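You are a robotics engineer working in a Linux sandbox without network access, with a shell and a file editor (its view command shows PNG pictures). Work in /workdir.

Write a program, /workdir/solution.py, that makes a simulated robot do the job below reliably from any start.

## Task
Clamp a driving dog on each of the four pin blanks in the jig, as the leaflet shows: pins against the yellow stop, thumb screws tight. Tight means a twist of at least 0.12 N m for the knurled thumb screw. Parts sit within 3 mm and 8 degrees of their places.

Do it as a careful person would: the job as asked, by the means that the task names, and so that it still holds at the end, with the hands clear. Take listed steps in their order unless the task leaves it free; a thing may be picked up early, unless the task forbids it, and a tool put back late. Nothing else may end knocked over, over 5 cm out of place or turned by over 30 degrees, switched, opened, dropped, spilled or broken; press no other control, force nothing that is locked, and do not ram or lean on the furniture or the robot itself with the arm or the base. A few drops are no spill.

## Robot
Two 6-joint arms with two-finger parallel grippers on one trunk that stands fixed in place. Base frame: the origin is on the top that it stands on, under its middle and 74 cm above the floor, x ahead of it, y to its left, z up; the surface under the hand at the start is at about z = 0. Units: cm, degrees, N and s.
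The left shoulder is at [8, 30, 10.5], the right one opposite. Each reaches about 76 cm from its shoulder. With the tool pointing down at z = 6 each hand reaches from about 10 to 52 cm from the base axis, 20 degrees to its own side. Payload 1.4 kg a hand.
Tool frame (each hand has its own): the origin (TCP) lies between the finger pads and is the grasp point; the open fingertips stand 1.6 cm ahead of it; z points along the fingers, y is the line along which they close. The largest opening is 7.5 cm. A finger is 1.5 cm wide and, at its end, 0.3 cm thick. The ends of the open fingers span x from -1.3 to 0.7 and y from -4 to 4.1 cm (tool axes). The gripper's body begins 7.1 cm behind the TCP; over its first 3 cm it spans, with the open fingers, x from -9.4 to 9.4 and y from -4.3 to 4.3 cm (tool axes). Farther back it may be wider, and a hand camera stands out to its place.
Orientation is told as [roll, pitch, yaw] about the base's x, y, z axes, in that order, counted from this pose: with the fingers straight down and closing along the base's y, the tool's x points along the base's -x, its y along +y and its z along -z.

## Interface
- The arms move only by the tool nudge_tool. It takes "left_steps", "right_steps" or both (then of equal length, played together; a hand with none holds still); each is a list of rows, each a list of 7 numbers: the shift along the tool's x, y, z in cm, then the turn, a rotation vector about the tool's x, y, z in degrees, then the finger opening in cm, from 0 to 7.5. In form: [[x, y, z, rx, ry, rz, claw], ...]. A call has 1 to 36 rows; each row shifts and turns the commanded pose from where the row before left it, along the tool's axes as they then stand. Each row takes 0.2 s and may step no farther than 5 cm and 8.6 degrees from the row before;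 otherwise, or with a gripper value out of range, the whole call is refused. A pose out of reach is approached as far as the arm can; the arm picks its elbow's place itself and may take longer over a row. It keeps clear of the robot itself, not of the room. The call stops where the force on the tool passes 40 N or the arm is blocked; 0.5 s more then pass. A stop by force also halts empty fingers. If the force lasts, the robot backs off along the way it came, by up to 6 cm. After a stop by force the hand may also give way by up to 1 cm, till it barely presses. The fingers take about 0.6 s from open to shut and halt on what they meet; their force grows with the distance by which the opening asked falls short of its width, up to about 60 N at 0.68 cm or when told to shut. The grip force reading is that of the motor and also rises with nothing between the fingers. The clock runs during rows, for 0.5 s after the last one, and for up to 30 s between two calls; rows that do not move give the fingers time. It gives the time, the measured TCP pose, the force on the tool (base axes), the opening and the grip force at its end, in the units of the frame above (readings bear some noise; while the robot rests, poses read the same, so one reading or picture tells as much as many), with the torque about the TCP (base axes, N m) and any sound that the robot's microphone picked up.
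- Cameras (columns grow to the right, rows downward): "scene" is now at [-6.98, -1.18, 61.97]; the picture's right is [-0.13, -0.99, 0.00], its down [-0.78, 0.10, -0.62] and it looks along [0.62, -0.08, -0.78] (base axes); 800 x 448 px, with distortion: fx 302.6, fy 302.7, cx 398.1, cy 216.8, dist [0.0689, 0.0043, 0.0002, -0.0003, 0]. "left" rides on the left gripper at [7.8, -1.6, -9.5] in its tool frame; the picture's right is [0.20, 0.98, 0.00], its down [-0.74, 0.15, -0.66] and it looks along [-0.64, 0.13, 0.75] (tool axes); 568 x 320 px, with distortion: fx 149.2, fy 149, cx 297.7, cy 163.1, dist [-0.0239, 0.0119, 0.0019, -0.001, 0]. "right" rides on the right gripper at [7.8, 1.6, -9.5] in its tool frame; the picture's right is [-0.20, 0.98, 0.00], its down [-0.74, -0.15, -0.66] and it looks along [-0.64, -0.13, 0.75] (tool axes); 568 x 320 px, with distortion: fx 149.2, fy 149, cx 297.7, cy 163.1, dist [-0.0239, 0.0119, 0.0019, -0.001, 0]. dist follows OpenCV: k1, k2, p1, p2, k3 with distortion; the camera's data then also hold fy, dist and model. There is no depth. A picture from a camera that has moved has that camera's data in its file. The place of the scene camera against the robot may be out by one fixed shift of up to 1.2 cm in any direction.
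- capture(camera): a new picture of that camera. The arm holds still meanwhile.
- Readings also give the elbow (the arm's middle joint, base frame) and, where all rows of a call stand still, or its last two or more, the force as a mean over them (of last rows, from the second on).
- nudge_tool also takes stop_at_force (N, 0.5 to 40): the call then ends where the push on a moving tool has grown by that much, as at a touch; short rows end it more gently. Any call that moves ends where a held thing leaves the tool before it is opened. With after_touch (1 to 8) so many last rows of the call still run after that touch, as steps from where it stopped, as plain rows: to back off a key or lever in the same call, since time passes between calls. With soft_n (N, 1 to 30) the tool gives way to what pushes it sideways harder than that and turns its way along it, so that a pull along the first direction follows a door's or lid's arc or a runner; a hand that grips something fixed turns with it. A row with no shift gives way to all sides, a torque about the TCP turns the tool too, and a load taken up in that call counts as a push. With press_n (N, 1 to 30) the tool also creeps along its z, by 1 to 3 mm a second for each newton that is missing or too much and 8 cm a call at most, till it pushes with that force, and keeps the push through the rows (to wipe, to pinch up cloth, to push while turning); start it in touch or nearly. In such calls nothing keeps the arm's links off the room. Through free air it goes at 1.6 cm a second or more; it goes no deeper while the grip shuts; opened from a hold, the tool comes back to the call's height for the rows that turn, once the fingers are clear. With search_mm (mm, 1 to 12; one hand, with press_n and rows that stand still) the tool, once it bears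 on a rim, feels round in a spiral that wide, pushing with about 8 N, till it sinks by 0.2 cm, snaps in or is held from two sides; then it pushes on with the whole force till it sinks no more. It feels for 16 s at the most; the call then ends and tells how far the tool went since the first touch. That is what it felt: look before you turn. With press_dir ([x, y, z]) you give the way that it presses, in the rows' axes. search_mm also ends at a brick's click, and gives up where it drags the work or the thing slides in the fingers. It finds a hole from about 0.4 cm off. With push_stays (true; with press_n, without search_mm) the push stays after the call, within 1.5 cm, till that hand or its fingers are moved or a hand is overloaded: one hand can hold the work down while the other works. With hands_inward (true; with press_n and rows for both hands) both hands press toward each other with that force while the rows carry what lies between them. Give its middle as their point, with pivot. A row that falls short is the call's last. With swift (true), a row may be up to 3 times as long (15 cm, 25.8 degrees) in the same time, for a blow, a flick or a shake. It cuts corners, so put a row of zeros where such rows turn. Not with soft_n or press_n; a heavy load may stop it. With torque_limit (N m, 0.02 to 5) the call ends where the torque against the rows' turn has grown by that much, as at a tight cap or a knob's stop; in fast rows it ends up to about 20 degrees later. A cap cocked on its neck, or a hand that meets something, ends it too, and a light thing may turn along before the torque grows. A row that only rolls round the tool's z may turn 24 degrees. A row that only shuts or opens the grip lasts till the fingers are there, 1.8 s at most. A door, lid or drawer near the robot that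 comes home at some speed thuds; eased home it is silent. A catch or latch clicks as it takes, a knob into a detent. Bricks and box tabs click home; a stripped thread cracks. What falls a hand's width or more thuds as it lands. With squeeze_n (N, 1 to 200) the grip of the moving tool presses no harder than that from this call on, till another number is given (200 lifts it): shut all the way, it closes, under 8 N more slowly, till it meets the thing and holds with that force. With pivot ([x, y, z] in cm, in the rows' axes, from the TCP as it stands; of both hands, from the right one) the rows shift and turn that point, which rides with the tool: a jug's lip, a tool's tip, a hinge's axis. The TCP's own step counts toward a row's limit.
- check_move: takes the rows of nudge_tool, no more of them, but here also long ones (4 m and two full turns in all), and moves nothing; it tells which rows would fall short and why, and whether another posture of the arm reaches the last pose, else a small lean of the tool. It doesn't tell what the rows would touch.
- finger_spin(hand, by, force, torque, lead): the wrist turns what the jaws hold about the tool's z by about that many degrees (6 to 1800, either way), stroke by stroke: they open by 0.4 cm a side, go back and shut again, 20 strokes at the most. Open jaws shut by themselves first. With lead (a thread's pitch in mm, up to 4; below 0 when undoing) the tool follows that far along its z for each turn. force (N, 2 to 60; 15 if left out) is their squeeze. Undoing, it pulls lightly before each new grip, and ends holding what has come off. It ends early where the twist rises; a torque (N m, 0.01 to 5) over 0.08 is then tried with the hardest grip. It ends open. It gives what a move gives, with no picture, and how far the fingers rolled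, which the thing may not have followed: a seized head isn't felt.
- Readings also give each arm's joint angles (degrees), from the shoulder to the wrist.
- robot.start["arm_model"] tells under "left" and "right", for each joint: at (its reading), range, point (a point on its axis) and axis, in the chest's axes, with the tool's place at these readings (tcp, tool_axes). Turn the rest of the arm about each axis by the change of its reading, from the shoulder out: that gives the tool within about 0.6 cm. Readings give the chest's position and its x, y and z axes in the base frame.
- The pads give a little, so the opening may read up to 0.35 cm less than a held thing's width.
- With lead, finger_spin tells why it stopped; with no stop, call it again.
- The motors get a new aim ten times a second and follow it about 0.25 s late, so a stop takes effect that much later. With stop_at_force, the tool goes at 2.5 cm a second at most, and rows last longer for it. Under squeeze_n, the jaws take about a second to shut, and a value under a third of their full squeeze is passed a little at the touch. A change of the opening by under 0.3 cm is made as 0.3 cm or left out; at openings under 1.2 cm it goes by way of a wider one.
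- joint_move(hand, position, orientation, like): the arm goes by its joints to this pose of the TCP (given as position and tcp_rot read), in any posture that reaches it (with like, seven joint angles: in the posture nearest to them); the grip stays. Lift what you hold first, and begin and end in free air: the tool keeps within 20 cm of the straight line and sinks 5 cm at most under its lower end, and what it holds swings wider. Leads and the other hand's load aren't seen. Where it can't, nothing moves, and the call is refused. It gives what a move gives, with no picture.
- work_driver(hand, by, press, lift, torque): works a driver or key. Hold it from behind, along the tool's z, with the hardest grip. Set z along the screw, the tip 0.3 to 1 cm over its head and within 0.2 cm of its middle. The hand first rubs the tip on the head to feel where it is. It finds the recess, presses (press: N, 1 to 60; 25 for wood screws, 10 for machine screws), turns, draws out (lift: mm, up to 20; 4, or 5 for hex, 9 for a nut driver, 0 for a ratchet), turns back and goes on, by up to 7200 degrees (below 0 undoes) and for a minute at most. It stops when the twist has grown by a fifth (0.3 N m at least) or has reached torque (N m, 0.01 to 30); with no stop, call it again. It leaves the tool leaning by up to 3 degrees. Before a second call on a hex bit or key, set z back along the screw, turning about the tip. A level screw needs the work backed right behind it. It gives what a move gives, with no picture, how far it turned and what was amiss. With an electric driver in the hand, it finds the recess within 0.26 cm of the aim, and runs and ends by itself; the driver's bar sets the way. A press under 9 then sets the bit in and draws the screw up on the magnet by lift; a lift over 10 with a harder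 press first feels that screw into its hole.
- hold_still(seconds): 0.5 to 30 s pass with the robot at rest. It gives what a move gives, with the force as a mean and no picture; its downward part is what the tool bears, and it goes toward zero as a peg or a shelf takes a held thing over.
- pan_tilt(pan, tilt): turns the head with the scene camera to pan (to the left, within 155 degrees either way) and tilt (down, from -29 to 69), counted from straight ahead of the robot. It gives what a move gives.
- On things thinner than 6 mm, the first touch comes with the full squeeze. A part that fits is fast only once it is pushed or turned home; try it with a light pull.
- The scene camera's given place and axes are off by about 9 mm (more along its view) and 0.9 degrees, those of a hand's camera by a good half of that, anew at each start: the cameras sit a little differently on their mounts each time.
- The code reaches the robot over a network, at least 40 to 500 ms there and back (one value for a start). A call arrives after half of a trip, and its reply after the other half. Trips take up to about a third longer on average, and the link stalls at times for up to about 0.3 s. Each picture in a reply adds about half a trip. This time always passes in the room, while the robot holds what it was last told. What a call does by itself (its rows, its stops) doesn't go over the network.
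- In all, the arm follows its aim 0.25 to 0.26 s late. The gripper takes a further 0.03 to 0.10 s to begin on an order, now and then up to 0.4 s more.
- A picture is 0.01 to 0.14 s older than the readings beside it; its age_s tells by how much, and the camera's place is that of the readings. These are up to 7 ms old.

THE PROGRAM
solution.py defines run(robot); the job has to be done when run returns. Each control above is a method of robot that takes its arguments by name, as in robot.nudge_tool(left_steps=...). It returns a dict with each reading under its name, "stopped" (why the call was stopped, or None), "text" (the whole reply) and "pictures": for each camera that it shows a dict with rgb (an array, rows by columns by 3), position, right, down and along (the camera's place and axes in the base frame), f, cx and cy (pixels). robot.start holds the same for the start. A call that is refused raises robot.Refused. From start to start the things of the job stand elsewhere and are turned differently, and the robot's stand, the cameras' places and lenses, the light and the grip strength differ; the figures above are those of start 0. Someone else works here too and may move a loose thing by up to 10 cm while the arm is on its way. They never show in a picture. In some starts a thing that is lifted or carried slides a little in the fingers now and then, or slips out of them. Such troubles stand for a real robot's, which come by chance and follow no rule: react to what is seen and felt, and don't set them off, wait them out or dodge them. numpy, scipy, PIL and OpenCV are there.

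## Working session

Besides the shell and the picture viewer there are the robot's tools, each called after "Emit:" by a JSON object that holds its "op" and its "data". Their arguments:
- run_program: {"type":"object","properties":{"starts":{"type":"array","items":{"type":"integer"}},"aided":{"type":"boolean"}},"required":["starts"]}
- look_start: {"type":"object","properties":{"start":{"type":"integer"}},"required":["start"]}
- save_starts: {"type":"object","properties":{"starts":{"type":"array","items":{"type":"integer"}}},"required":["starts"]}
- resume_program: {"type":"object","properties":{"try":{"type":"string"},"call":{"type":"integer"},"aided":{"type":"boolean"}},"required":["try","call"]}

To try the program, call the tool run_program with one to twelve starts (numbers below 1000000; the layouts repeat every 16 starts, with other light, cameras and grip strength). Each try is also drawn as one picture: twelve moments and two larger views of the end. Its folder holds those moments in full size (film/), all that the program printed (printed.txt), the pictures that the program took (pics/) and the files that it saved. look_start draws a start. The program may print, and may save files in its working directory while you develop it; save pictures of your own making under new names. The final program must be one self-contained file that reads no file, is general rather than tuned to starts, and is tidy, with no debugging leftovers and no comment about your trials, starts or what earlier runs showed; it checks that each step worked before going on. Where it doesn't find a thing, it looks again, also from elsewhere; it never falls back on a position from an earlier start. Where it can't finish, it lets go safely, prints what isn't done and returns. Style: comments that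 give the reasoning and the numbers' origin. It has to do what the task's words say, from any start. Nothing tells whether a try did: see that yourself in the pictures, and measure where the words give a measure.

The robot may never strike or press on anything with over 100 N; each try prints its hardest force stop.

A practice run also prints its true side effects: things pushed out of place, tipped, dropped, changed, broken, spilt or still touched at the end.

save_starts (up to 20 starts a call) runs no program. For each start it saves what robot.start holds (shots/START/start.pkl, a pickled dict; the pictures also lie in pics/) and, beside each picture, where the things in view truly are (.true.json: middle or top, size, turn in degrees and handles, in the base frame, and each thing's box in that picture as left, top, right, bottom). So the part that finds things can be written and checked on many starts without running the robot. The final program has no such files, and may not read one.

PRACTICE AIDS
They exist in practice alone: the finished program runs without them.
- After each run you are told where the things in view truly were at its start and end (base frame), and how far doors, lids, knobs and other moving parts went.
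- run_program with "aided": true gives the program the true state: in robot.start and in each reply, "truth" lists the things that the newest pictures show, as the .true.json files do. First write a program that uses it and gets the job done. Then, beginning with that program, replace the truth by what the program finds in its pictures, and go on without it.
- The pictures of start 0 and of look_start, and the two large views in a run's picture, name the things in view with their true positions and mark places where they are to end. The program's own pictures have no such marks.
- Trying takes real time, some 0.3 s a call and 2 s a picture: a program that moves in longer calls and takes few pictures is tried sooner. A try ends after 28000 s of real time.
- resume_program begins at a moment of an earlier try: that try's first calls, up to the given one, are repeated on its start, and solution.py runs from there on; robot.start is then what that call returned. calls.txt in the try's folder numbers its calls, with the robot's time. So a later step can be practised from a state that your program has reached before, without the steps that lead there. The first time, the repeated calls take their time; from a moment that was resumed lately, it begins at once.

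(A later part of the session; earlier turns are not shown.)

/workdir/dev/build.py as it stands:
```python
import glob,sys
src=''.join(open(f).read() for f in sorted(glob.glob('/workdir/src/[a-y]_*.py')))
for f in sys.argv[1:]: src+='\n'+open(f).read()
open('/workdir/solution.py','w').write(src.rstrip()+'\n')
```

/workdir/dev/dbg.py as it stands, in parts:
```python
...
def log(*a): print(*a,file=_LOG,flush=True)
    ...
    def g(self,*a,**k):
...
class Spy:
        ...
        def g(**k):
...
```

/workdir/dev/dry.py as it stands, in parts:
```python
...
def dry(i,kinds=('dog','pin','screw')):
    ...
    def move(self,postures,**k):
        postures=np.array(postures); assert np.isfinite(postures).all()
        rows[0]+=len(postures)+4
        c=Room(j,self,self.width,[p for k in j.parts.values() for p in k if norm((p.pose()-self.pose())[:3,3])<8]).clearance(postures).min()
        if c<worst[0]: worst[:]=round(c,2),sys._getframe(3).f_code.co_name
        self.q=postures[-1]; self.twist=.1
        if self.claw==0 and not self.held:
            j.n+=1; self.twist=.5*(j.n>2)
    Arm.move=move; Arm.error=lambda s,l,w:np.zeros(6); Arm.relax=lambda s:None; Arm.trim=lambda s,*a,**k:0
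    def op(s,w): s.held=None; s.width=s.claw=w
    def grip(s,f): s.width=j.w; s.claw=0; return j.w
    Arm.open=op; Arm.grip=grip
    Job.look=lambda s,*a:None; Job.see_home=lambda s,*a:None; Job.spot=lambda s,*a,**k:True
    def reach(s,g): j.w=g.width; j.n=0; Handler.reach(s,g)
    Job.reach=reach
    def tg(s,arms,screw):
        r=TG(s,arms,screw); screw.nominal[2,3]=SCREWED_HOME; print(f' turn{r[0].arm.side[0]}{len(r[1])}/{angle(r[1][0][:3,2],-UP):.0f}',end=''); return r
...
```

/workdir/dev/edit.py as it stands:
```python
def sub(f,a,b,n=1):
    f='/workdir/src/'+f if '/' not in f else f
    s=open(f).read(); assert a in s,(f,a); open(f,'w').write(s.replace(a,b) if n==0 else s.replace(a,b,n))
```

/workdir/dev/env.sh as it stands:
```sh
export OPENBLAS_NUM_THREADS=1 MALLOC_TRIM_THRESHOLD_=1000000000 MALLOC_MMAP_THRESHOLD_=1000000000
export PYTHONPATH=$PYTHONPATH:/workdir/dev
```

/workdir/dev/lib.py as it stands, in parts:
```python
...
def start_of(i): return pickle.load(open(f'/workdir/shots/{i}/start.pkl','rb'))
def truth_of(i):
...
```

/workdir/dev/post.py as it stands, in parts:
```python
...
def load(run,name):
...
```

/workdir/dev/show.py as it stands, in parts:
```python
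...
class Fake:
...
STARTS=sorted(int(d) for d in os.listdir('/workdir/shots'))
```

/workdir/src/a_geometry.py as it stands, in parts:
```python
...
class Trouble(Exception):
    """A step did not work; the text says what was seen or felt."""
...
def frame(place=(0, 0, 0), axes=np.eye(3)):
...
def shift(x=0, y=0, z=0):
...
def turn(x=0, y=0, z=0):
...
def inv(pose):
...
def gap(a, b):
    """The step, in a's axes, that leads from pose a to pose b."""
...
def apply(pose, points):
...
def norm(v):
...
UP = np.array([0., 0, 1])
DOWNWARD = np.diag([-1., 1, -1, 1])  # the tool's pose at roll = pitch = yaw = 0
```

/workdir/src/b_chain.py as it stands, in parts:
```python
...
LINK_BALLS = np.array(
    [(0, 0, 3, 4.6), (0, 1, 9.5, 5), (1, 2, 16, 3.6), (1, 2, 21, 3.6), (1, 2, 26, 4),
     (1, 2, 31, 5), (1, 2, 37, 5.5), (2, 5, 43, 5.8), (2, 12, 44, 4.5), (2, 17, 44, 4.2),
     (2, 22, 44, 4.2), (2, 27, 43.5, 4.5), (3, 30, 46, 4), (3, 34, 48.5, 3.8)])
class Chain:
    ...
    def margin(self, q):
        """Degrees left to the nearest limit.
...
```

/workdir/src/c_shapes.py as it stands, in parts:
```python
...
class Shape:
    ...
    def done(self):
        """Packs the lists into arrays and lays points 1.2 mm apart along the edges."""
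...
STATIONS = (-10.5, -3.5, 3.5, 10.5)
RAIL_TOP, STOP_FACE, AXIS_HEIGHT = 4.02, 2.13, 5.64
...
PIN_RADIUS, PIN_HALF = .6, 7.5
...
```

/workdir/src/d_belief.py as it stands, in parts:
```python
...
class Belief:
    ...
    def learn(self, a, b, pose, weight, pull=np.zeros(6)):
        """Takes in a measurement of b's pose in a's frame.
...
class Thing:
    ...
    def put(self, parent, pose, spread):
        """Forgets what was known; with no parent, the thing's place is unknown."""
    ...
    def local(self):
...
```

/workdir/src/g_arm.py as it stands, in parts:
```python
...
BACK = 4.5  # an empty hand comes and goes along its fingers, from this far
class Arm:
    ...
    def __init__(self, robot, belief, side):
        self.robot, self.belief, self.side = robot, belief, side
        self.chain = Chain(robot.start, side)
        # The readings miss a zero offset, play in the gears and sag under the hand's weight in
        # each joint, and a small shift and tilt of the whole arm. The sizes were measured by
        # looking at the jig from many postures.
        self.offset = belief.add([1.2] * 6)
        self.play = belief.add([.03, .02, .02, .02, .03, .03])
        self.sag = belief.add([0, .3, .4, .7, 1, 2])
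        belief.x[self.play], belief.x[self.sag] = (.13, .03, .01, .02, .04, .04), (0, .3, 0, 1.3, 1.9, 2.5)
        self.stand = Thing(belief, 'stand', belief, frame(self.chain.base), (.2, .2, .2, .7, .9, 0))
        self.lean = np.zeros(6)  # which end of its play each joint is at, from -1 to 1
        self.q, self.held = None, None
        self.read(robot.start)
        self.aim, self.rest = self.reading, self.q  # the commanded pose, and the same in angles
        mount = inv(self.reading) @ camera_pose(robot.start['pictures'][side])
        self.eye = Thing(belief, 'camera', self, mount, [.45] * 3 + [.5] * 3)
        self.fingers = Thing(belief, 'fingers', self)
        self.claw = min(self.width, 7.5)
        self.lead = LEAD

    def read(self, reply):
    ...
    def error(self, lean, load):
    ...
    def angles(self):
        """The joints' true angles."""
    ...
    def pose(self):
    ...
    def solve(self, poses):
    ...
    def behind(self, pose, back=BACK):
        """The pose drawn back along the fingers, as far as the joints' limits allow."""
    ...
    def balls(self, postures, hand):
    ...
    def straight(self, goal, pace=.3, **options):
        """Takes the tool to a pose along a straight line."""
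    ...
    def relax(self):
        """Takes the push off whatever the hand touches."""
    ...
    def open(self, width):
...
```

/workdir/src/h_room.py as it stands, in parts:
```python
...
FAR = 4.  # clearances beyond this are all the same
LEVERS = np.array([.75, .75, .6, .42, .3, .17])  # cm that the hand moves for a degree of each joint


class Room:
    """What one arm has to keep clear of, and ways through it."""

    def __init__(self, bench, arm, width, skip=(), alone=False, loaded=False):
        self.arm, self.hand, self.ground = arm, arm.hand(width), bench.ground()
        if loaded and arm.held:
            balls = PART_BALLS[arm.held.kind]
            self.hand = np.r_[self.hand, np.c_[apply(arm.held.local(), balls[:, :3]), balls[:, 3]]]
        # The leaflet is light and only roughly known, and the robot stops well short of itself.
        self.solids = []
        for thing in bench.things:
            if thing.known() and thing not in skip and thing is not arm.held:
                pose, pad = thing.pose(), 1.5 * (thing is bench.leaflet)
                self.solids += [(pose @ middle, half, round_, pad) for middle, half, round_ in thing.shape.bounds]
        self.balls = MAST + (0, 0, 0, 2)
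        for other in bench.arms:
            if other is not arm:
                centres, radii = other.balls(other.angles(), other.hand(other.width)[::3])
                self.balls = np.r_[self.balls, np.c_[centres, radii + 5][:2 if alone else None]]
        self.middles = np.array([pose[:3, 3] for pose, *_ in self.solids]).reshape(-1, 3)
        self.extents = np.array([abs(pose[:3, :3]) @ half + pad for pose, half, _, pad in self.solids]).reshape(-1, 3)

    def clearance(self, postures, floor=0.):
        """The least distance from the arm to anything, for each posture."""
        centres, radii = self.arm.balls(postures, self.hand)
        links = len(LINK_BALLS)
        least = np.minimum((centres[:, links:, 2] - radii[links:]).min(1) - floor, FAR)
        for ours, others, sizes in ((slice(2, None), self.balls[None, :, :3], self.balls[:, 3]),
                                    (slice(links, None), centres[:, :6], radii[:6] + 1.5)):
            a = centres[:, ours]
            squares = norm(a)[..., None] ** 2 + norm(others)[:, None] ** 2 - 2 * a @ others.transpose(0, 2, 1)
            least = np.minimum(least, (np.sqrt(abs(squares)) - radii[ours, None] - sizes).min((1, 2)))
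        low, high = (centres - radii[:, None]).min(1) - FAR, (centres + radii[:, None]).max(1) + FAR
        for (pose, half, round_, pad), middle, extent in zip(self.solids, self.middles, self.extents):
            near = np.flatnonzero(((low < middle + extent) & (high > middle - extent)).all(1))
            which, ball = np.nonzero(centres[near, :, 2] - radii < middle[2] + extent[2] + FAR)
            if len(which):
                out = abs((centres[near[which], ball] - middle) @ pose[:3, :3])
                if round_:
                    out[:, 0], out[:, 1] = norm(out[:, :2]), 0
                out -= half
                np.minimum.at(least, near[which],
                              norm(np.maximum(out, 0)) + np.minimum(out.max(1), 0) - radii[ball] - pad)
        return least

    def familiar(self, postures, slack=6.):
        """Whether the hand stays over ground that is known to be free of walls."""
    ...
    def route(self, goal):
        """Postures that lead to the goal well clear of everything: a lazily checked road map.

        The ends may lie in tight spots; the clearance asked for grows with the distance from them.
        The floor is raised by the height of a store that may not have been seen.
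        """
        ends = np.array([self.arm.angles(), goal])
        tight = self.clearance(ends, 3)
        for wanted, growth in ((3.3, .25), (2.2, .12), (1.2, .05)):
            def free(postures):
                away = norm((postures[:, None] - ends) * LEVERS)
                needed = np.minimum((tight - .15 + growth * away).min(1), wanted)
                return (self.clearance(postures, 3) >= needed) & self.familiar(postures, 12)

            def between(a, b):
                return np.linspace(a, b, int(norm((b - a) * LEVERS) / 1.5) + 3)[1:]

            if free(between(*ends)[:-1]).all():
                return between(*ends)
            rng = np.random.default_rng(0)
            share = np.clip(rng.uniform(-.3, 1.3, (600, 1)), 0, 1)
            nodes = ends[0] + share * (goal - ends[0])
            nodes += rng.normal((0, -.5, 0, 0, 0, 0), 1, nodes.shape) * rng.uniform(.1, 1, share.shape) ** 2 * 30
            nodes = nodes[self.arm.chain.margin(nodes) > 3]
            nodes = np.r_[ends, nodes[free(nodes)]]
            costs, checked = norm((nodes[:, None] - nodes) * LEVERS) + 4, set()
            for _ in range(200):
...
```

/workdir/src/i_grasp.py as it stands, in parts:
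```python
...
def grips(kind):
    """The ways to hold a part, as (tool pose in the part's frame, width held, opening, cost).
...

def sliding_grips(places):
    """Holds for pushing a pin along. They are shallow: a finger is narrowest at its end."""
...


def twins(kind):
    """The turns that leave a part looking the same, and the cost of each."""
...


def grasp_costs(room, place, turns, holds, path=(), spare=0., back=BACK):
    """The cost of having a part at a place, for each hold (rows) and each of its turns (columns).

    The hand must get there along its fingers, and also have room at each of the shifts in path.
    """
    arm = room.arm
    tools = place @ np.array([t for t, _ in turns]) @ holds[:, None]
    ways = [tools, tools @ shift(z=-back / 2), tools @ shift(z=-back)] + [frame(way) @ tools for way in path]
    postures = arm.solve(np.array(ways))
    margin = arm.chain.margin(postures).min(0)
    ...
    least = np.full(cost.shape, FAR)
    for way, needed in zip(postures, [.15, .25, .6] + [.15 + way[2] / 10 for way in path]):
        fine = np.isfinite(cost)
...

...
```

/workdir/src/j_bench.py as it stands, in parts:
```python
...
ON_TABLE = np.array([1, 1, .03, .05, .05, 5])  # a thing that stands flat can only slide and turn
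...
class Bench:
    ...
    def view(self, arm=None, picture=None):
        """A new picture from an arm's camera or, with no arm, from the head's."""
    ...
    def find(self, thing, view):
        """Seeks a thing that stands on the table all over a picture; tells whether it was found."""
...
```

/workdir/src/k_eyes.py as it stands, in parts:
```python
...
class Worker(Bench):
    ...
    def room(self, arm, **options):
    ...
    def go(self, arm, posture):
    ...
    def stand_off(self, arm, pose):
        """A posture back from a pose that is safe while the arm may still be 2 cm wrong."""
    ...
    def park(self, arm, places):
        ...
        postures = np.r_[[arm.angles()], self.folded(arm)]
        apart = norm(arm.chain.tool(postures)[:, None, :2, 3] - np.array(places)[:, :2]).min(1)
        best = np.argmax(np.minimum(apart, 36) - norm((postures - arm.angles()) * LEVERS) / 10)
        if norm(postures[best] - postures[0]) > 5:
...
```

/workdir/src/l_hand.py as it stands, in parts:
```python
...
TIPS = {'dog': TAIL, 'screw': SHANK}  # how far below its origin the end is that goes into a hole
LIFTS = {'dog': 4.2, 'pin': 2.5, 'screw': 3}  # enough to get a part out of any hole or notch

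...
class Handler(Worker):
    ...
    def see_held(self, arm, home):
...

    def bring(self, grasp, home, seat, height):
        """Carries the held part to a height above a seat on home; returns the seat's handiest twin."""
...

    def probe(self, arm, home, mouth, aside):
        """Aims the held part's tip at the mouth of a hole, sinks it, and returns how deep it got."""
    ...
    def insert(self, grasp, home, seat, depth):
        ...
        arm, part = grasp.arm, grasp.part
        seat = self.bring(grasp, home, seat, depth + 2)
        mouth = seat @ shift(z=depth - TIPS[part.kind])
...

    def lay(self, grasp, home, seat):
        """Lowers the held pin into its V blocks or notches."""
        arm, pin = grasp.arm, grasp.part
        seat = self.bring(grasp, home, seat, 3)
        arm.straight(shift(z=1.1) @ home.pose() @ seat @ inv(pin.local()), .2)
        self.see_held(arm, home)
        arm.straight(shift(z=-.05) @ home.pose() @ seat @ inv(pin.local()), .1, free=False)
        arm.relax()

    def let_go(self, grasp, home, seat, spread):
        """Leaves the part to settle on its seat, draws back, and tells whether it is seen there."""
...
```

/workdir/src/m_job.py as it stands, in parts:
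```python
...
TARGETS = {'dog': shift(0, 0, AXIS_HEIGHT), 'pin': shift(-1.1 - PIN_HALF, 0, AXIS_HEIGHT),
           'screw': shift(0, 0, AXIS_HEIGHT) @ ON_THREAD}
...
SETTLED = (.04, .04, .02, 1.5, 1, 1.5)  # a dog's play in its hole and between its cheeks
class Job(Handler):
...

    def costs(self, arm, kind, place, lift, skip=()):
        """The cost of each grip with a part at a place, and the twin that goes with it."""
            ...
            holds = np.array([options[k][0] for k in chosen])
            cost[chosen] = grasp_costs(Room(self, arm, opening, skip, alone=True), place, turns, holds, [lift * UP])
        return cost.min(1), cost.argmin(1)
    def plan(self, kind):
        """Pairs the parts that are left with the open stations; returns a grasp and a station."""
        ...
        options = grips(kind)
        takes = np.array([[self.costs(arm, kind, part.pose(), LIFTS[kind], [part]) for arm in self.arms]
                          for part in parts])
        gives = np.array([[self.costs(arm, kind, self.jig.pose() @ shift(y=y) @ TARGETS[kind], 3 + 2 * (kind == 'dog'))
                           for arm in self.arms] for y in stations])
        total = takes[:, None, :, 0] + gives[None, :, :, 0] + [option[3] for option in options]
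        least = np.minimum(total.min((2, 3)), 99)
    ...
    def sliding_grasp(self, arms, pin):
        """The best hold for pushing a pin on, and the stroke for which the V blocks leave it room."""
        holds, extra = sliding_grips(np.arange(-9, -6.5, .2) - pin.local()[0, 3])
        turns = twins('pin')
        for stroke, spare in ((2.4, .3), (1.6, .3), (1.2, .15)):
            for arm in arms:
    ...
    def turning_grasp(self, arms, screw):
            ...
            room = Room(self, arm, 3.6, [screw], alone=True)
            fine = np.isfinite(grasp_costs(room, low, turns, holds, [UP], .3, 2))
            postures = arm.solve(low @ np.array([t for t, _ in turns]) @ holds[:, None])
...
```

View /tmp/a.jpg

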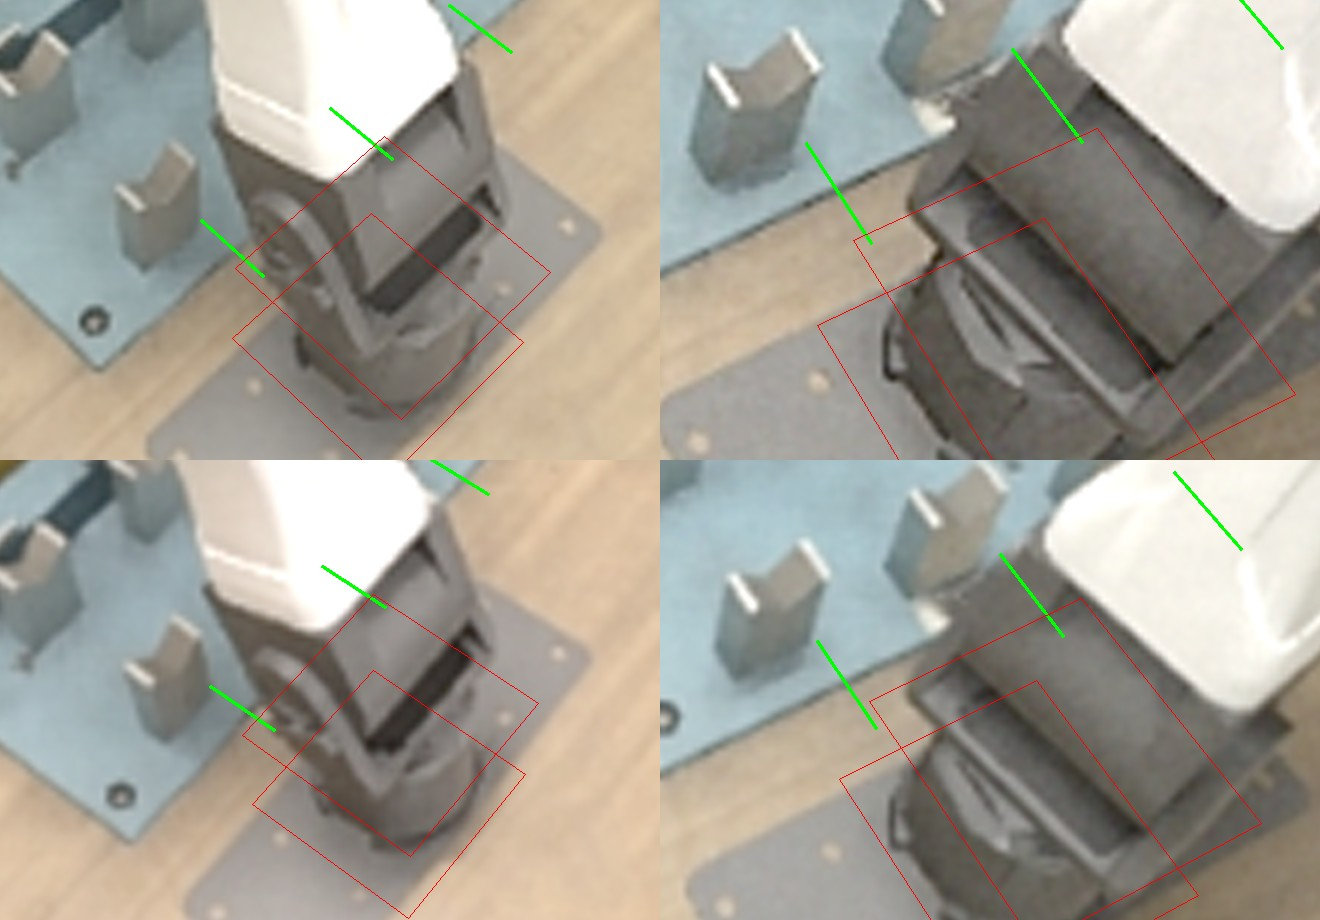

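```bash
cd /workdir/dev; . ./env.sh; cat > layouts.py <<'E'
from show import *
def bench(i,cls=None):
    st=start_of(i); b=(cls or Bench)(Fake(st)); v=b.view(None,st['pictures']['scene'])
    b.find(b.jig,v); b.find(b.leaflet,v)
    T=[x for k in STARTS if k%16==i%16 for x in truth_of(k)]
    for th in b.stores.values():
        t=[x for x in T if x['name'].startswith(th.kind)]
        if b.find(th,v) and t: b.belief.learn(b.belief,th,shift(*t[0]['centre'][:2])@frame(axes=th.pose()[:3,:3]),np.diag([400,400,0,0,0,0.]))
        elif t: th.put(b.belief,shift(*t[0]['centre'][:2])@turn(z=t[0]['yaw']),ON_TABLE)
    if i%16 in(3,12): b.jig.put(b.belief,shift(25.4,-37),ON_TABLE)
    if i%16==6: b.jig.put(b.belief,shift(35.4,-37),ON_TABLE)
    return b
E
python - <<'E'
from edit import sub
s=open('/workdir/src/i_grasp.py').read()
a=s.index('def grasp_costs'); b=s.index('    postures = arm.solve(np.array(ways))')
s=s[:a]+'''def grasp_costs(room, place, turns, holds, path=(), spare=0., back=BACK):
    """The cost of having a part at a place, for each hold (rows) and each of its turns (columns).

    The hand must get there along its fingers, and also have room with the part at the poses in path.
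    """
    arm = room.arm
    tools, *carried = [pose @ np.array([t for t, _ in turns]) @ holds[:, None] for pose in (place, *path)]
    ways = [tools, tools @ shift(z=-back / 2), tools @ shift(z=-back), *carried]
'''+s[b:]
s=s.replace("[.15 + way[2] / 10 for way in path]","[.15 + (way - place)[2, 3] / 10 for way in path]")
open('/workdir/src/i_grasp.py','w').write(s)
sub('h_room.py',"""            nodes += rng.normal(""","""            nodes[::3, 1:5] = TUCKED  # a way round something tall leads past the arm's own base
            nodes += rng.normal(""")
sub('h_room.py',"""for a degree of each joint
""","""for a degree of each joint
TUCKED = (-22, 112, 75, 90)  # shoulder, elbow and wrist with the hand drawn in to 18 cm
""")
E
cat > /tmp/t.py <<'E'
from layouts import *
j=bench(3,Job); a=j.arms[1]
for y,p in zip(STATIONS,j.parts['dog']): p.put(j.jig,shift(y=y)@TARGETS['dog'],SETTLED)
O=grips('pin'); H=np.array([o[0] for o in O]); T=twins('pin'); room=Room(j,a,2.3,alone=True)
piv=lambda t,z:shift(-7.5,0,z)@turn(y=-t)@shift(7.5)
for y in (3.5,10.5):
    seat=j.jig.pose()@shift(y=y)@TARGETS['pin']; s=np.sign(seat[1,3]+30)
    for name,path in dict(up=[shift(z=3)],tilt=[piv(14,.5)@shift(3),piv(14,.5),piv(6,.4)],tilt10=[piv(10,.7)@shift(3),piv(10,.7)],side=[shift(0,3.5*s,3),shift(0,3.5*s,1.45),shift(0,0,1.45)]).items():
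        c=grasp_costs(room,seat,T,H,[seat@p for p in path]); k,t=np.unravel_index(c.argmin(),c.shape)
        tool=seat@T[t][0]@H[k]; q=a.solve(tool)
        print(y,name,np.isfinite(c).sum(),c.min().round(1),'tip',apply(inv(j.jig.pose())@tool,(0,0,1)),'z',tool[:3,2],'q',q.round(),room.clearance(np.array([a.solve(seat@p@T[t][0]@H[k]) for p in [np.eye(4)]+path])))
    pin=j.parts['pin'][0]
    for x in (-8.6,-6.5):
        pin.put(j.jig,shift(x,y,AXIS_HEIGHT),np.zeros(6))
        try: g,st=j.sliding_grasp([a],pin); print('   slide',st,apply(pin.local()@g.hold,(0,0,1)),a.solve(pin.pose()@g.hold).round())
        except Trouble as e: print('  ',e)
    pin.parent=None
E
python /tmp/t.py
```

```text
3.5 up 5 3.3 tip [-7.1   3.5   5.67] z [-0.26  0.15 -0.95] q [-16.  -4. 127.  74.  86. -18.] [0.36 0.49]
3.5 tilt 2 3.5 tip [-6.3   3.5   5.64] z [ 0.    0.45 -0.89] q [-33.  -6. 129.  73.  68. -36.] [0.31 1.54 0.54 0.54]
3.5 tilt10 3 3.5 tip [-6.3   3.5   5.64] z [ 0.    0.45 -0.89] q [-33.  -6. 129.  73.  68. -36.] [0.31 1.31 0.58]
3.5 side 5 3.2 tip [-7.1   3.5   5.67] z [-0.26  0.15 -0.95] q [-16.  -4. 127.  74.  86. -18.] [0.36 2.21 1.56 0.34]
   there is no room to slide the pin
   there is no room to slide the pin
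10.5 up 47 0.9 tip [-7.1  10.5   5.64] z [ 0.   -0.16 -0.99] q [ 21. -19. 134.  68.  98.  21.] [1.02 1.98]
10.5 tilt 38 0.9 tip [-7.1  10.5   5.64] z [ 0.   -0.16 -0.99] q [ 21. -19. 134.  68.  98.  21.] [1.02 2.1  1.21 1.13]
10.5 tilt10 43 0.9 tip [-7.1  10.5   5.64] z [ 0.   -0.16 -0.99] q [ 21. -19. 134.  68.  98.  21.] [1.02 1.56 1.21]
10.5 side 47 0.9 tip [-7.1  10.5   5.64] z [ 0.   -0.16 -0.99] q [ 21. -19. 134.  68.  98.  21.] [1.02 2.42 2.22 1.41]
   slide 2.4 [-8.7  10.53  5.84] [ 23. -22. 136.  70.  98.  23.]
   slide 2.4 [-8.7  10.53  5.84] [ 23. -22. 136.  70.  98.  23.]
```

```bash
cd /workdir; . dev/env.sh; cat > dev/x7.py <<'E'
def run(robot):
    job=Job(robot); a=job.arms[1]; rng=np.random.default_rng(0); out=[]
    hand=a.hand(2.3)
    while len(out)<160:
        pose=shift(*a.chain.base[:2])@turn(z=rng.uniform(-25,25))@shift(rng.uniform(7,15),0,rng.uniform(6,10))@turn(z=rng.uniform(-35,35))@DOWNWARD@turn(rng.normal(0,10),rng.normal(0,12))
        q=a.chain.solve(pose)
        if a.chain.margin(q)<2: continue
        c,r=a.chain.balls(q,hand); n=len(LINK_BALLS)
        d=norm(c[n:,None]-c[:6])-r[n:,None]-r[:6]; k=np.unravel_index(d.argmin(),d.shape)
        if not -3.5<d.min()<2.5: continue
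        rows=[[*gap(a.reading,pose).round(2).tolist(),2.3]]
        t=robot.check_move(right_steps=rows)['text']
        out.append((q,d.min(),k,t))
    import pickle; pickle.dump((out,len(hand)),open('chk.pkl','wb'))
E
python dev/build.py dev/x7.py
```

```text
(no output)
```

Emit:
{"op": "run_program", "data": {"starts": [3]}}

```text
start 3: the program ran to its end; ended at 52 s after 160 calls; force stops 0; side effects: none; picture: runs/021_start3/film.png
truly, at the start (base frame, cm): tailed driving dog middle [23.4, -60.8, 3.7], turned -73.0 degrees; plain pin blank middle [22.0, -0.7, 2.6], turned -97.0 degrees; tailed driving dog middle [25.3, -66.9, 3.7], turned -73.0 degrees; plain pin blank middle [21.4, -4.8, 2.6], turned -97.0 degrees; tailed driving dog middle [29.5, -58.9, 3.7], turned -73.0 degrees; plain pin blank middle [20.9, -9.0, 2.6], turned -97.0 degrees; tailed driving dog middle [31.4, -65.0, 3.7], turned -73.0 degrees; plain pin blank middle [20.4, -13.2, 2.6], turned -97.0 degrees; knurled thumb screw middle [2.2, -53.4, 1.8], turned -99.0 degrees; knurled thumb screw middle [1.4, -58.5, 1.8], turned -99.0 degrees; knurled thumb screw middle [7.3, -54.2, 1.8], turned -99.0 degrees; knurled thumb screw middle [6.5, -59.3, 1.8], turned -99.0 degrees; leaflet middle [49.2, -47.6, 13.3], turned -92.0 degrees; brown crate middle [57.0, 15.5, 5.2], turned -87.0 degrees; pin rest middle [21.2, -6.9, 1.4], turned -97.0 degrees; dog block middle [27.4, -62.9, 1.4], turned -73.0 degrees
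truly, at the end (base frame, cm): tailed driving dog middle [23.4, -60.8, 3.7], turned -73.0 degrees; plain pin blank middle [22.0, -0.7, 2.6], turned -97.0 degrees; tailed driving dog middle [25.3, -66.9, 3.7], turned -73.0 degrees; plain pin blank middle [21.4, -4.8, 2.6], turned -97.0 degrees; tailed driving dog middle [29.5, -58.9, 3.7], turned -73.0 degrees; plain pin blank middle [20.9, -9.0, 2.6], turned -97.0 degrees; tailed driving dog middle [31.4, -65.0, 3.7], turned -73.0 degrees; plain pin blank middle [20.4, -13.2, 2.6], turned -97.0 degrees; knurled thumb screw middle [2.2, -53.4, 1.8], turned -99.0 degrees; knurled thumb screw middle [1.4, -58.5, 1.8], turned -99.0 degrees; knurled thumb screw middle [7.3, -54.2, 1.8], turned -99.0 degrees; knurled thumb screw middle [6.5, -59.3, 1.8], turned -99.0 degrees; leaflet middle [49.2, -47.6, 13.3], turned -92.0 degrees; brown crate middle [57.0, 15.5, 5.2], turned -87.0 degrees; pin rest middle [21.2, -6.9, 1.4], turned -97.0 degrees; dog block middle [27.4, -62.9, 1.4], turned -73.0 degrees
```

```bash
cd /workdir; . dev/env.sh; python - <<'E'
import pickle,re,numpy as np,collections
o,n=pickle.load(open('runs/021_start3/chk.pkl','rb')); print(n)
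K=collections.defaultdict(list)
for q,d,k,t in o: K[re.sub(r'-?[\d.]+','#',t.split('left joints allow')[0])[:260]].append((round(float(d),1),int(k[0]),int(k[1])))
for t,v in K.items(): print(len(v),t,'\n   ',sorted(v)[:8],sorted(v)[-8:])
E
```

```text
118
72 every row is in reach 
    [(-0.0, 116, 2), (0.0, 116, 3), (0.1, 116, 3), (0.2, 116, 3), (0.2, 116, 3), (0.3, 116, 3), (0.4, 116, 1), (0.5, 116, 2)] [(2.3, 116, 2), (2.3, 116, 2), (2.4, 13, 1), (2.4, 62, 1), (2.4, 116, 2), (2.4, 116, 2), (2.5, 116, 2), (2.5, 116, 2)]
82 right hand would fall short: row # (row #: the arm would meet the robot's body; short by # cm and # degrees; no clear posture reaches the last pose from here; it does with the tool turned by [#, #, #] degrees about the base axes) 
    [(-3.2, 116, 2), (-2.9, 116, 3), (-2.6, 116, 2), (-2.4, 116, 2), (-2.3, 116, 2), (-2.3, 116, 2), (-2.2, 116, 2), (-2.2, 116, 2)] [(0.2, 116, 2), (0.3, 116, 1), (0.3, 116, 2), (0.3, 116, 2), (0.5, 116, 1), (0.7, 116, 2), (1.0, 62, 1), (1.2, 116, 1)]
6 right hand would fall short: row # (row #: the arm would meet the robot's body; short by # cm and # degrees; no clear posture reaches the last pose from here) 
    [(-3.3, 116, 2), (-1.9, 116, 2), (-1.1, 116, 2), (-0.2, 116, 3), (0.2, 62, 1), (0.2, 70, 1)] [(-3.3, 116, 2), (-1.9, 116, 2), (-1.1, 116, 2), (-0.2, 116, 3), (0.2, 62, 1), (0.2, 70, 1)]
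```

```bash
cd /workdir/dev; . ./env.sh; python - <<'E'
from edit import sub
sub('h_room.py',"""        for ours, others, sizes in ((slice(2, None), self.balls[None, :, :3], self.balls[:, 3]),
                                    (slice(links, None), centres[:, :6], radii[:6] + 1.5)):
            a = centres[:, ours]
            squares = norm(a)[..., None] ** 2 + norm(others)[:, None] ** 2 - 2 * a @ others.transpose(0, 2, 1)
            least = np.minimum(least, (np.sqrt(abs(squares)) - radii[ours, None] - sizes).min((1, 2)))
""","""        least = np.minimum(least, apart(centres[:, 2:], radii[2:], self.balls[None, :, :3], self.balls[:, 3]))
        # The robot keeps the hand off its own arm by the readings, some 0.6 cm beyond these balls.
        own = self.arm.chain.balls(postures - self.arm.error(0, self.arm.load), self.hand[self.outer])[0]
        least = np.minimum(least, apart(own[:, links:], self.hand[self.outer, 3], own[:, :6], radii[:6] + .6))
""")
sub('h_room.py',"""class Room:
""","""def apart(a, a_radii, b, b_radii):
    \"\"\"The least gap between two sets of balls, for each of many postures.\"\"\"
    squares = norm(a)[..., None] ** 2 + norm(b)[:, None] ** 2 - 2 * a @ b.transpose(0, 2, 1)
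    return (np.sqrt(abs(squares)) - a_radii[:, None] - b_radii).min((1, 2))


class Room:
""")
sub('h_room.py',"""        # The leaflet is light""","""        self.outer = (self.hand[:, 3] > .6) | (self.hand[:, 2] > 1)
        # The leaflet is light""")
sub('k_eyes.py',"""        apart = norm(arm.chain.tool(postures)""","""        away = norm(arm.chain.tool(postures)""")
sub('k_eyes.py',"np.minimum(apart, 36)","np.minimum(away, 36)")
E
python /tmp/t.py | head -6
```

```text
3.5 up 25 1.6 tip [-7.1   3.5   5.67] z [-0.26  0.   -0.97] q [ -9.  -6. 128.  72.  92.  -9.] [0.54 0.95]
3.5 tilt 14 2.1 tip [-7.1   3.5   5.65] z [-0.13  0.31 -0.94] q [-25.  -7. 129.  73.  77. -28.] [0.59 2.05 0.97 1.06]
3.5 tilt10 20 2.0 tip [-7.9   3.5   5.67] z [-0.26  0.15 -0.95] q [-16.  -5. 128.  74.  86. -18.] [0.79 1.41 0.75]
3.5 side 23 1.6 tip [-7.1   3.5   5.67] z [-0.26  0.   -0.97] q [ -9.  -6. 128.  72.  92.  -9.] [0.54 2.22 1.75 0.83]
   slide 1.6 [-7.73  3.42  5.8 ] [-42. -16. 135.  72.  63. -43.]
   slide 1.6 [-7.73  3.42  5.8 ] [-42. -16. 135.  72.  63. -43.]
```

```bash
cd /workdir; . dev/env.sh; python - <<'E'
import re,glob,numpy as np
for f in sorted(glob.glob('runs/020_*/log.txt')):
    big=[]
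    for l in open(f):
        m=re.match(r'\s+(dog|pin|dog block|pin rest) q=([\d.]+) n=(\d+) s=([\d.]+) moved \[([^\]]*)\]',l)
        if m:
            v=np.array(m[5].split(),float)
            if m[1] in('dog','pin') and (np.linalg.norm(v[:3])>.25 or np.linalg.norm(v[3:])>3.5): big.append((m[1],m[4],v.round(1).tolist()))
        if re.match(r'\s+(dog|pin) NOT',l): big.append(l.strip()[:24])
    T={re.sub(r'[\d.]+','#',l.strip())[:110] for l in open(f) if 'TEXT' in l}
    print(f[9:16],big[:3],len(big),[t for t in T if 'stopped in' not in t][:2])
E
```

```text
start1/ [] 0 ['TEXT stops so far: #, the hardest at # N']
start10 [('dog', '6.3', [0.2, 0.0, 0.0, -0.0, -3.0, -5.2]), ('dog', '6.7', [-0.0, -0.2, -0.2, 0.4, -1.3, -1.2])] 2 []
start11 ['dog NOT SEEN q=0.31 n=75', 'pin NOT SEEN q=0.32 n=71', 'pin NOT SEEN q=0.32 n=62'] 3 []
start13 [] 0 []
start17 [] 0 []
start20 [] 0 []
start21 [('dog', '2.7', [0.2, -0.1, 0.2, -0.5, 2.1, -12.0]), ('dog', '1.7', [-0.2, -0.0, -0.1, 1.0, -1.9, 9.6])] 2 []
start23 [] 0 ['TEXT stops so far: #, the hardest at # N']
start24 [('dog', '4.5', [-0.0, -0.2, -0.2, 2.6, -0.9, -0.2]), ('pin', '3.6', [0.0, 0.0, -0.2, -0.3, 4.1, -0.4]), ('pin', '3.3', [-0.3, -0.0, -0.0, 0.0, -0.0, -0.0])] 3 ['TEXT stops so far: #, the hardest at # N']
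start6/ [] 0 []
start8/ [('dog', '0.5', [0.1, -0.1, 0.1, 2.7, 0.5, -4.7])] 1 []
start9/ [] 0 []
```

```bash
cd /workdir/dev; . ./env.sh; python - <<'E'
from edit import sub
s=open('/workdir/src/l_hand.py').read()
a=s.index('    def bring'); b=s.index('    def probe')
s=s[:a]+'''    def bring(self, grasp, home, seat, way):
        """Carries the held part through poses near a seat on home, looking again at each.

        Returns the handiest twin of the seat.
        """
        arm, part = grasp.arm, grasp.part
        turns, place = [(t @ inv(grasp.twin), cost) for t, cost in twins(part.kind)], home.pose() @ seat
        cost = grasp_costs(Room(self, arm, grasp.opening), place, turns, inv(part.local())[None], place @ way, -.2)
        if not np.isfinite(cost.min()):
            raise Trouble(f'there is no room to put the {part.kind} down')
        twin = turns[cost.argmin()][0]

        def tool(offset):
            return home.pose() @ seat @ offset @ twin @ inv(part.local())

        self.go(arm, self.stand_off(arm, tool(way[0])))
        self.see_held(arm, home)
        self.go(arm, arm.solve(tool(way[0])))
        self.see_held(arm, home)
        for offset in way[1:]:
            arm.straight(tool(offset), .2)
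            self.see_held(arm, home)
        return seat @ twin

'''+s[b:]
a=s.index('    def lay'); b=s.index('    def let_go')
s=s[:a]+'''    def lay(self, grasp, home, seat):
        """Lowers the held pin into its V blocks or notches."""
        arm, pin = grasp.arm, grasp.part
        seat = self.bring(grasp, home, seat, self.way_in('pin', home.pose() @ seat))
        arm.straight(shift(z=-.05) @ home.pose() @ seat @ inv(pin.local()), .1, free=False)
        arm.relax()

'''+s[b:]
s=s.replace("seat = self.bring(grasp, home, seat, depth + 2)","seat = self.bring(grasp, home, seat, self.way_in(part.kind, home.pose() @ seat))")
s=s.replace('''    def bring(''','''    def way_in(self, kind, place):
        """The poses, counted from a place, by which a part comes down to it."""
        if kind != 'pin':
            return np.array([shift(z=LIFTS[kind] + .3)])
        if min(norm((apply(place, (-PIN_HALF, 0, 0)) - arm.chain.base)[:2]) for arm in self.arms) > 9:
            return np.array([shift(z=3), shift(z=1.1)])
        # A shoulder overhangs the place of the pin's rear end, so that end goes in first, under it.
        return np.array([shift(-PIN_HALF, 0, .7) @ turn(y=-tilt) @ shift(PIN_HALF + ahead)
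                         for tilt, ahead in ((12, 3), (12, 0), (4, 0))])

    def bring(''')
s=s.replace("LIFTS = {'dog': 4.2, 'pin': 2.5, 'screw': 3}","LIFTS = {'dog': 4.5, 'pin': 2.5, 'screw': 2.8}")
open('/workdir/src/l_hand.py','w').write(s)
sub('m_job.py',"def costs(self, arm, kind, place, lift, skip=()):","def costs(self, arm, kind, place, path, skip=()):")
sub('m_job.py',"place, turns, holds, [lift * UP])","place, turns, holds, path)")
sub('m_job.py',"""        takes = np.array([[self.costs(arm, kind, part.pose(), LIFTS[kind], [part]) for arm in self.arms]
                          for part in parts])
        gives = np.array([[self.costs(arm, kind, self.jig.pose() @ shift(y=y) @ TARGETS[kind], 3 + 2 * (kind == 'dog'))
                           for arm in self.arms] for y in stations])
""","""        places = [self.jig.pose() @ shift(y=y) @ TARGETS[kind] for y in stations]
        takes = np.array([[self.costs(arm, kind, part.pose(), [shift(z=LIFTS[kind]) @ part.pose()], [part])
                           for arm in self.arms] for part in parts])
        gives = np.array([[self.costs(arm, kind, place, place @ self.way_in(kind, place))
                           for arm in self.arms] for place in places])
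""")
sub('m_job.py',"grasp_costs(room, low, turns, holds, [UP], .3, 2)","grasp_costs(room, low, turns, holds, [shift(z=1) @ low], .3, 2)")
sub('/workdir/dev/dry.py',"            j.n+=1; self.twist=.5*(j.n>2)","            j.n+=1; self.twist=.5*(j.n>2)\n        if self.held and self.held.kind=='pin' and len(postures)==9 and k.get('hold')==2: pass")
sub('/workdir/dev/dry.py',"Arm.error=lambda s,l,w:np.zeros(6)","Arm.error=lambda s,l,w:np.zeros(6)")
E
(python dry.py 0 3 14 > /tmp/d1.txt 2>&1 &  python dry.py 12 15 2 > /tmp/d2.txt 2>&1; wait); cat /tmp/d1.txt /tmp/d2.txt | sed 's/ w1.38 a-*0.0//g; s/ w2.18 a-*0..//g; s/ w1.2//g'
```

```text
layout 0 leaflet True
   dog | r3 l30 | r2 l15 | r0 l7 | r1 l7
   pin | l0 a-0.0 l51 slidel2.4/20 slidel2.4/20 | l1 a-0.8 l60 slidel2.4/20 slidel2.4/20 | l2 a6.9 l50 slidel2.4/22 slidel2.4/22 | l3 a7.0 l60 slidel2.4/27 slidel2.4/27
   screw | r0 l15 turnr25/5 | r1 l15 turnr25/5 | r2 l22 turnr16/20 | r3 l30 turnr13/35
   worst [np.float64(0.23), 'insert'] rows 2449 time 65
layout 3 leaflet True
   dog | r2 l8 | r1 l8 | r3 l8 | r0 l15
   pin | r2 a0.8 l7 slider1.6/29
   TROUBLE no clear way for the right arm ['dry', 'fit_next', 'push_home', 'reach', 'reach', 'go', 'route']
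   worst [np.float64(0.34), 'insert'] rows 560 time 33
layout 14 leaflet False
   dog | r3 l30 | r2 l15 | r0 l8 | r1 l8
   pin | l1 a-0.2 l46 slidel2.4/20 slidel2.4/20 | l0 a-0.2 l52 slidel2.4/20 slidel2.4/20 | l2 a-0.2 l59 slidel2.4/22 slidel2.4/22 | l3 a6.4 l55 slidel2.4/27 slidel2.4/27
   screw | r0 l15 turnr25/5 | r1 l22 turnr25/5 | r2 l22 turnr16/20 | r3 l30 turnr13/35
   worst [np.float64(0.23), 'insert'] rows 2499 time 65
layout 12 leaflet True
   dog | r3 l0 | r1 l8 | r2 l8 | r0 l15
   pin | r2 a0.8 l7 slider1.2/21 slider1.2/21 slider1.2/21 | r3 a-0.7 l0 slider2.4/13
   TROUBLE no clear way for the right arm ['dry', 'fit_next', 'push_home', 'reach', 'reach', 'go', 'route']
   worst [np.float64(0.34), 'insert'] rows 801 time 58
layout 15 leaflet True
   dog | r3 l30
   TROUBLE no clear way for the right arm ['dry', 'fit_next', 'take', 'reach', 'reach', 'go', 'route']
   worst [np.float64(4.0), 'park'] rows 9 time 13
layout 2 leaflet True
   dog | r3 l30 | r2 l15 | r1 l7 | r0 l0
   pin | r0 a1.2 l55 slider2.4/20 slidel2.4/20 | r1 a1.2 l64 slider2.4/20 slidel2.4/20 | l2 a6.9 l56 slidel2.4/22 slidel2.4/22 | l3 a7.0 l60 slidel2.4/27 slidel2.4/27
   screw | l0 l15 turnl19/15 | l1 l22 turnl14/20 | r2 l23 turnr17/20 | r3 l30 turnr13/35
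   worst [np.float64(0.23), 'insert'] rows 2406 time 69
```

```bash
cd /workdir/dev; . ./env.sh; python - <<'E'
from edit import sub
sub('h_room.py',"((3.3, .25), (2.2, .12), (1.2, .05))","((3.3, .25), (2.2, .12), (1.2, .05), (.6, 0))")
E
cat > /tmp/t.py <<'E'
from layouts import *
j=bench(15,Job); a=j.arms[1]; a.width=a.claw=2.5
g,y=j.plan('dog'); goal=j.stand_off(a,a.behind(g.part.pose()@g.hold)); room=j.room(a)
print(a.angles(),goal,room.clearance(np.array([a.angles(),goal]),3))
for sw in range(-30,80,15):
    P=np.array([np.r_[sw,TUCKED,r] for r in (-90,-45,0,45,90)]); print(sw,room.clearance(P,3),room.familiar(P,12)*1)
P=np.linspace(a.angles(),np.r_[-20,TUCKED,-16],8); print(room.clearance(P,3),room.familiar(P,12)*1)
j=bench(2,Job)
for y,p in zip(STATIONS,j.parts['dog']): p.put(j.jig,shift(y=y)@TARGETS['dog'],SETTLED)
pin=j.parts['pin'][0]
for x in (-8.6,-6.2):
    pin.put(j.jig,shift(x,-10.5,AXIS_HEIGHT),np.zeros(6)); g,st=j.sliding_grasp([j.arms[1]],pin); print(st,apply(pin.local()@g.hold,(0,0,1)),g.arm.solve(pin.pose()@g.hold))
E
python /tmp/t.py
```

```text
[-16.9   24.3   74.88  81.17  89.41 -15.96] [ 74.29 -19.42 122.89  70.55 119.45  77.96] [4.   3.92]
-30 [4.   4.   4.   4.   0.91] [1 1 1 1 1]
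-15 [2.03 2.84 1.92 3.48 1.97] [1 1 1 1 1]
0 [ 1.58 -0.14  1.06 -0.09  1.57] [1 1 1 1 1]
15 [1.64 3.39 1.9  2.95 1.81] [1 1 1 1 1]
30 [3.18 4.   4.   4.   4.  ] [1 1 1 1 1]
45 [4. 4. 4. 4. 4.] [1 1 1 1 1]
60 [4. 4. 4. 4. 4.] [1 1 1 1 1]
75 [4.   4.   4.   4.   1.43] [1 1 1 1 1]
[4.   3.87 2.78 1.95 1.32 0.88 1.54 3.12] [1 1 1 1 1 1 1 1]
2.4 [ -8.04 -10.5    5.79] [ 49.33  25.9   85.29  53.36  77.14 -38.86]Traceback (most recent call last):
  File "/tmp/t.py", line 12, in <module>
    pin.put(j.jig,shift(x,-10.5,AXIS_HEIGHT),np.zeros(6)); g,st=j.sliding_grasp([j.arms[1]],pin); print(st,apply(pin.local()@g.hold,(0,0,1)),g.arm.solve(pin.pose()@g.hold))
                                                                ~~~~~~~~~~~~~~~^^^^^^^^^^^^^^^^^
  File "/workdir/src/m_job.py", line 86, in sliding_grasp
    raise Trouble('there is no room to slide the pin')
lib.Trouble: there is no room to slide the pin
```

```bash
cd /workdir/dev; . ./env.sh; python - <<'E'
from edit import sub
sub('h_room.py',"TUCKED = (-22, 112, 75, 90)  # shoulder, elbow and wrist with the hand drawn in to 18 cm","TUCKED = (-28, 126, 80, 90)  # shoulder, elbow and wrist with the hand drawn in to 13 cm")
s=open('/workdir/src/i_grasp.py').read()
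a=s.index('def sliding_grips'); b=s.index('def twins')
open('/workdir/src/i_grasp.py','w').write(s[:a]+s[b:])
sub('m_job.py',"""        holds, extra = sliding_grips(np.arange(-9, -6.5, .2) - pin.local()[0, 3])
        turns = twins('pin')
""","""        leans = np.arange(-50, 51, 10)
        # The holds are shallow, since a finger is narrowest at its end.
        holds, extra = np.array([DOWNWARD @ turn(y=lean) @ shift(.1, 0, -1.2) for lean in leans]), (leans / 35) ** 2
        turns = [(shift(x - pin.local()[0, 3]) @ twin, cost)
                 for x in np.arange(-9, -6.5, .25) for twin, cost in twins('pin')]
""")
E
(python dry.py 3 2 > /tmp/d1.txt 2>&1 &  python dry.py 12 15 > /tmp/d2.txt 2>&1; wait); cat /tmp/d1.txt /tmp/d2.txt | sed 's/ w1.38 a-*0.0//g; s/ w2.18 a-*0..//g; s/ w1.2//g'
```

```text
layout 3 leaflet True
   dog | r3 l8 | r1 l8 | r2 l8 | r0 l15
   pin | r2 a0.8 l7 slider1.2/21 slider1.2/21 slider1.2/21 | r3 a-0.7 l0 slider2.4/13 slider2.4/13 | r0 a-0.6 l7 slider2.4/10 slider2.4/10 | r1 a-0.6 l7 slider2.4/10 slider2.4/10
   screw | r1 l7 turnr25/5 | r0 l7 turnr25/5 | r2 l7 turnr25/5 | r3 l7 turnr25/5
   worst [np.float64(-0.75), 'reach'] rows 2766 time 154
layout 2 leaflet True
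   dog | r3 l30 | r2 l15 | r1 l7 | r0 l0
   pin | r0 a1.2 l55 slider2.4/20 slider2.4/20 | r1 a1.2 l64 slider2.4/20 slider2.4/20 | l2 a6.9 l56 slidel2.4/22 slidel2.4/22 | l3 a7.0 l60 slidel2.4/27 slidel2.4/27
   screw | l0 l15 turnl19/15 | l1 l22 turnl14/20 | r2 l23 turnr17/20 | r3 l30 turnr13/35
   worst [np.float64(0.23), 'insert'] rows 2344 time 64
layout 12 leaflet True
   dog | r3 l0 | r1 l8 | r2 l8 | r0 l15
   pin | r2 a0.8 l7 slider1.2/21 slider1.2/21 slider1.2/21 | r3 a-0.7 l0 slider2.4/13 slider2.4/13 | r0 a-0.6 l7 slider2.4/10 slider2.4/10 | r1 a-0.6 l7 slider2.4/10 slider2.4/10
   screw | r1 l8 turnr25/5 | r0 l8 turnr25/5 | r2 l8 turnr25/5 | r3 l8 turnr25/5
   worst [np.float64(0.31), 'reach'] rows 2765 time 156
layout 15 leaflet True
   dog | r3 l30
   TROUBLE no clear way for the right arm ['dry', 'fit_next', 'take', 'reach', 'reach', 'go', 'route']
   worst [np.float64(4.0), 'park'] rows 9 time 18
```

```bash
cd /workdir/dev; . ./env.sh; python - <<'E'
from edit import sub
sub('h_room.py',"""        # The robot keeps the hand off its own arm by the readings, some 0.6 cm beyond these balls.
""","""        # The robot keeps the hand off its own arm by the readings, up to 0.7 cm beyond these balls.
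        # That gap is known exactly, so it counts threefold.
""")
sub('h_room.py',"apart(own[:, links:], self.hand[self.outer, 3], own[:, :6], radii[:6] + .6))","3 * apart(own[:, links:], self.hand[self.outer, 3], own[:, :6], radii[:6] + .7))")
sub('h_room.py',"""            nodes[::3, 1:5] = TUCKED  # a way round something tall leads past the arm's own base
            nodes += rng.normal((0, -.5, 0, 0, 0, 0), 1, nodes.shape) * rng.uniform(.1, 1, share.shape) ** 2 * 30
""","""            spread = rng.uniform(.1, 1, share.shape) ** 2 * 30
            # A way round something tall leads past the arm's own base.
            nodes[::4, 1:5], spread[::4] = TUCKED, 5
            nodes += rng.normal((0, -.5, 0, 0, 0, 0), 1, nodes.shape) * spread
""")
sub('/workdir/dev/dry.py',"sys._getframe(3).f_code.co_name","[sys._getframe(k).f_code.co_name for k in (1,2,3,4)],self.side,postures[[0,-1]].round().tolist(),sum(map(len,j.done.values()))")
E
python /tmp/t.py 2>&1| head -10
(python dry.py 3 > /tmp/d1.txt 2>&1 &  python dry.py 15 > /tmp/d2.txt 2>&1; wait); cat /tmp/d1.txt /tmp/d2.txt | sed 's/ w1.38 a-*0.0//g; s/ w2.18 a-*0..//g; s/ w1.2//g'
```

```text
[-16.9   24.3   74.88  81.17  89.41 -15.96] [ 74.29 -19.42 122.89  70.55 119.45  77.96] [4.   3.92]
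-30 [4.   4.   0.58 4.   4.  ] [1 1 1 1 1]
-15 [4.   4.   0.58 4.   4.  ] [1 1 1 1 1]
0 [3.32 3.32 0.58 3.32 3.32] [1 1 1 1 1]
15 [4.   4.   0.58 4.   4.  ] [1 1 1 1 1]
30 [4.   4.   0.58 4.   4.  ] [1 1 1 1 1]
45 [4.   4.   0.58 4.   4.  ] [1 1 1 1 1]
60 [4.   4.   0.58 4.   4.  ] [1 1 1 1 1]
75 [4.   4.   0.58 4.   4.  ] [1 1 1 1 1]
[4.   3.71 2.64 1.84 1.4  2.82 4.   0.74] [1 1 1 1 1 1 1 1]
layout 3 leaflet True
   dog | r3 l8 | r1 l8 | r2 l8 | r0 l15
   pin | r2 a0.8 l7 slider2.4/29 slider2.4/29 | r3 a-0.7 l0 slider2.4/0 slider2.4/0 | r0 a-0.6 l7 slider2.4/10 slider2.4/10 | r1 a-0.6 l7 slider2.4/10 slider2.4/10
   screw | r1 l7 turnr25/5 | r0 l7 turnr25/5 | r2 l7 turnr25/5 | r3 l7 turnr25/5
   worst [np.float64(-0.91), ['glide', 'go', 'reach', 'reach'], 'right', [[-2.0, 24.0, 74.0, 81.0, 89.0, 1.0], [-61.0, 19.0, 86.0, 68.0, 92.0, 12.0]], 0] rows 2725 time 167
layout 15 leaflet True
   dog | r3 l30
   TROUBLE no clear way for the right arm ['dry', 'fit_next', 'take', 'reach', 'reach', 'go', 'route']
   worst [np.float64(4.0), ['glide', 'go', 'park', 'make_room'], 'left', [[1.0, 20.0, 78.0, 79.0, 89.0, 1.0], [-0.0, -14.0, 96.0, 74.0, 90.0, -0.0]], 0] rows 9 time 20
```

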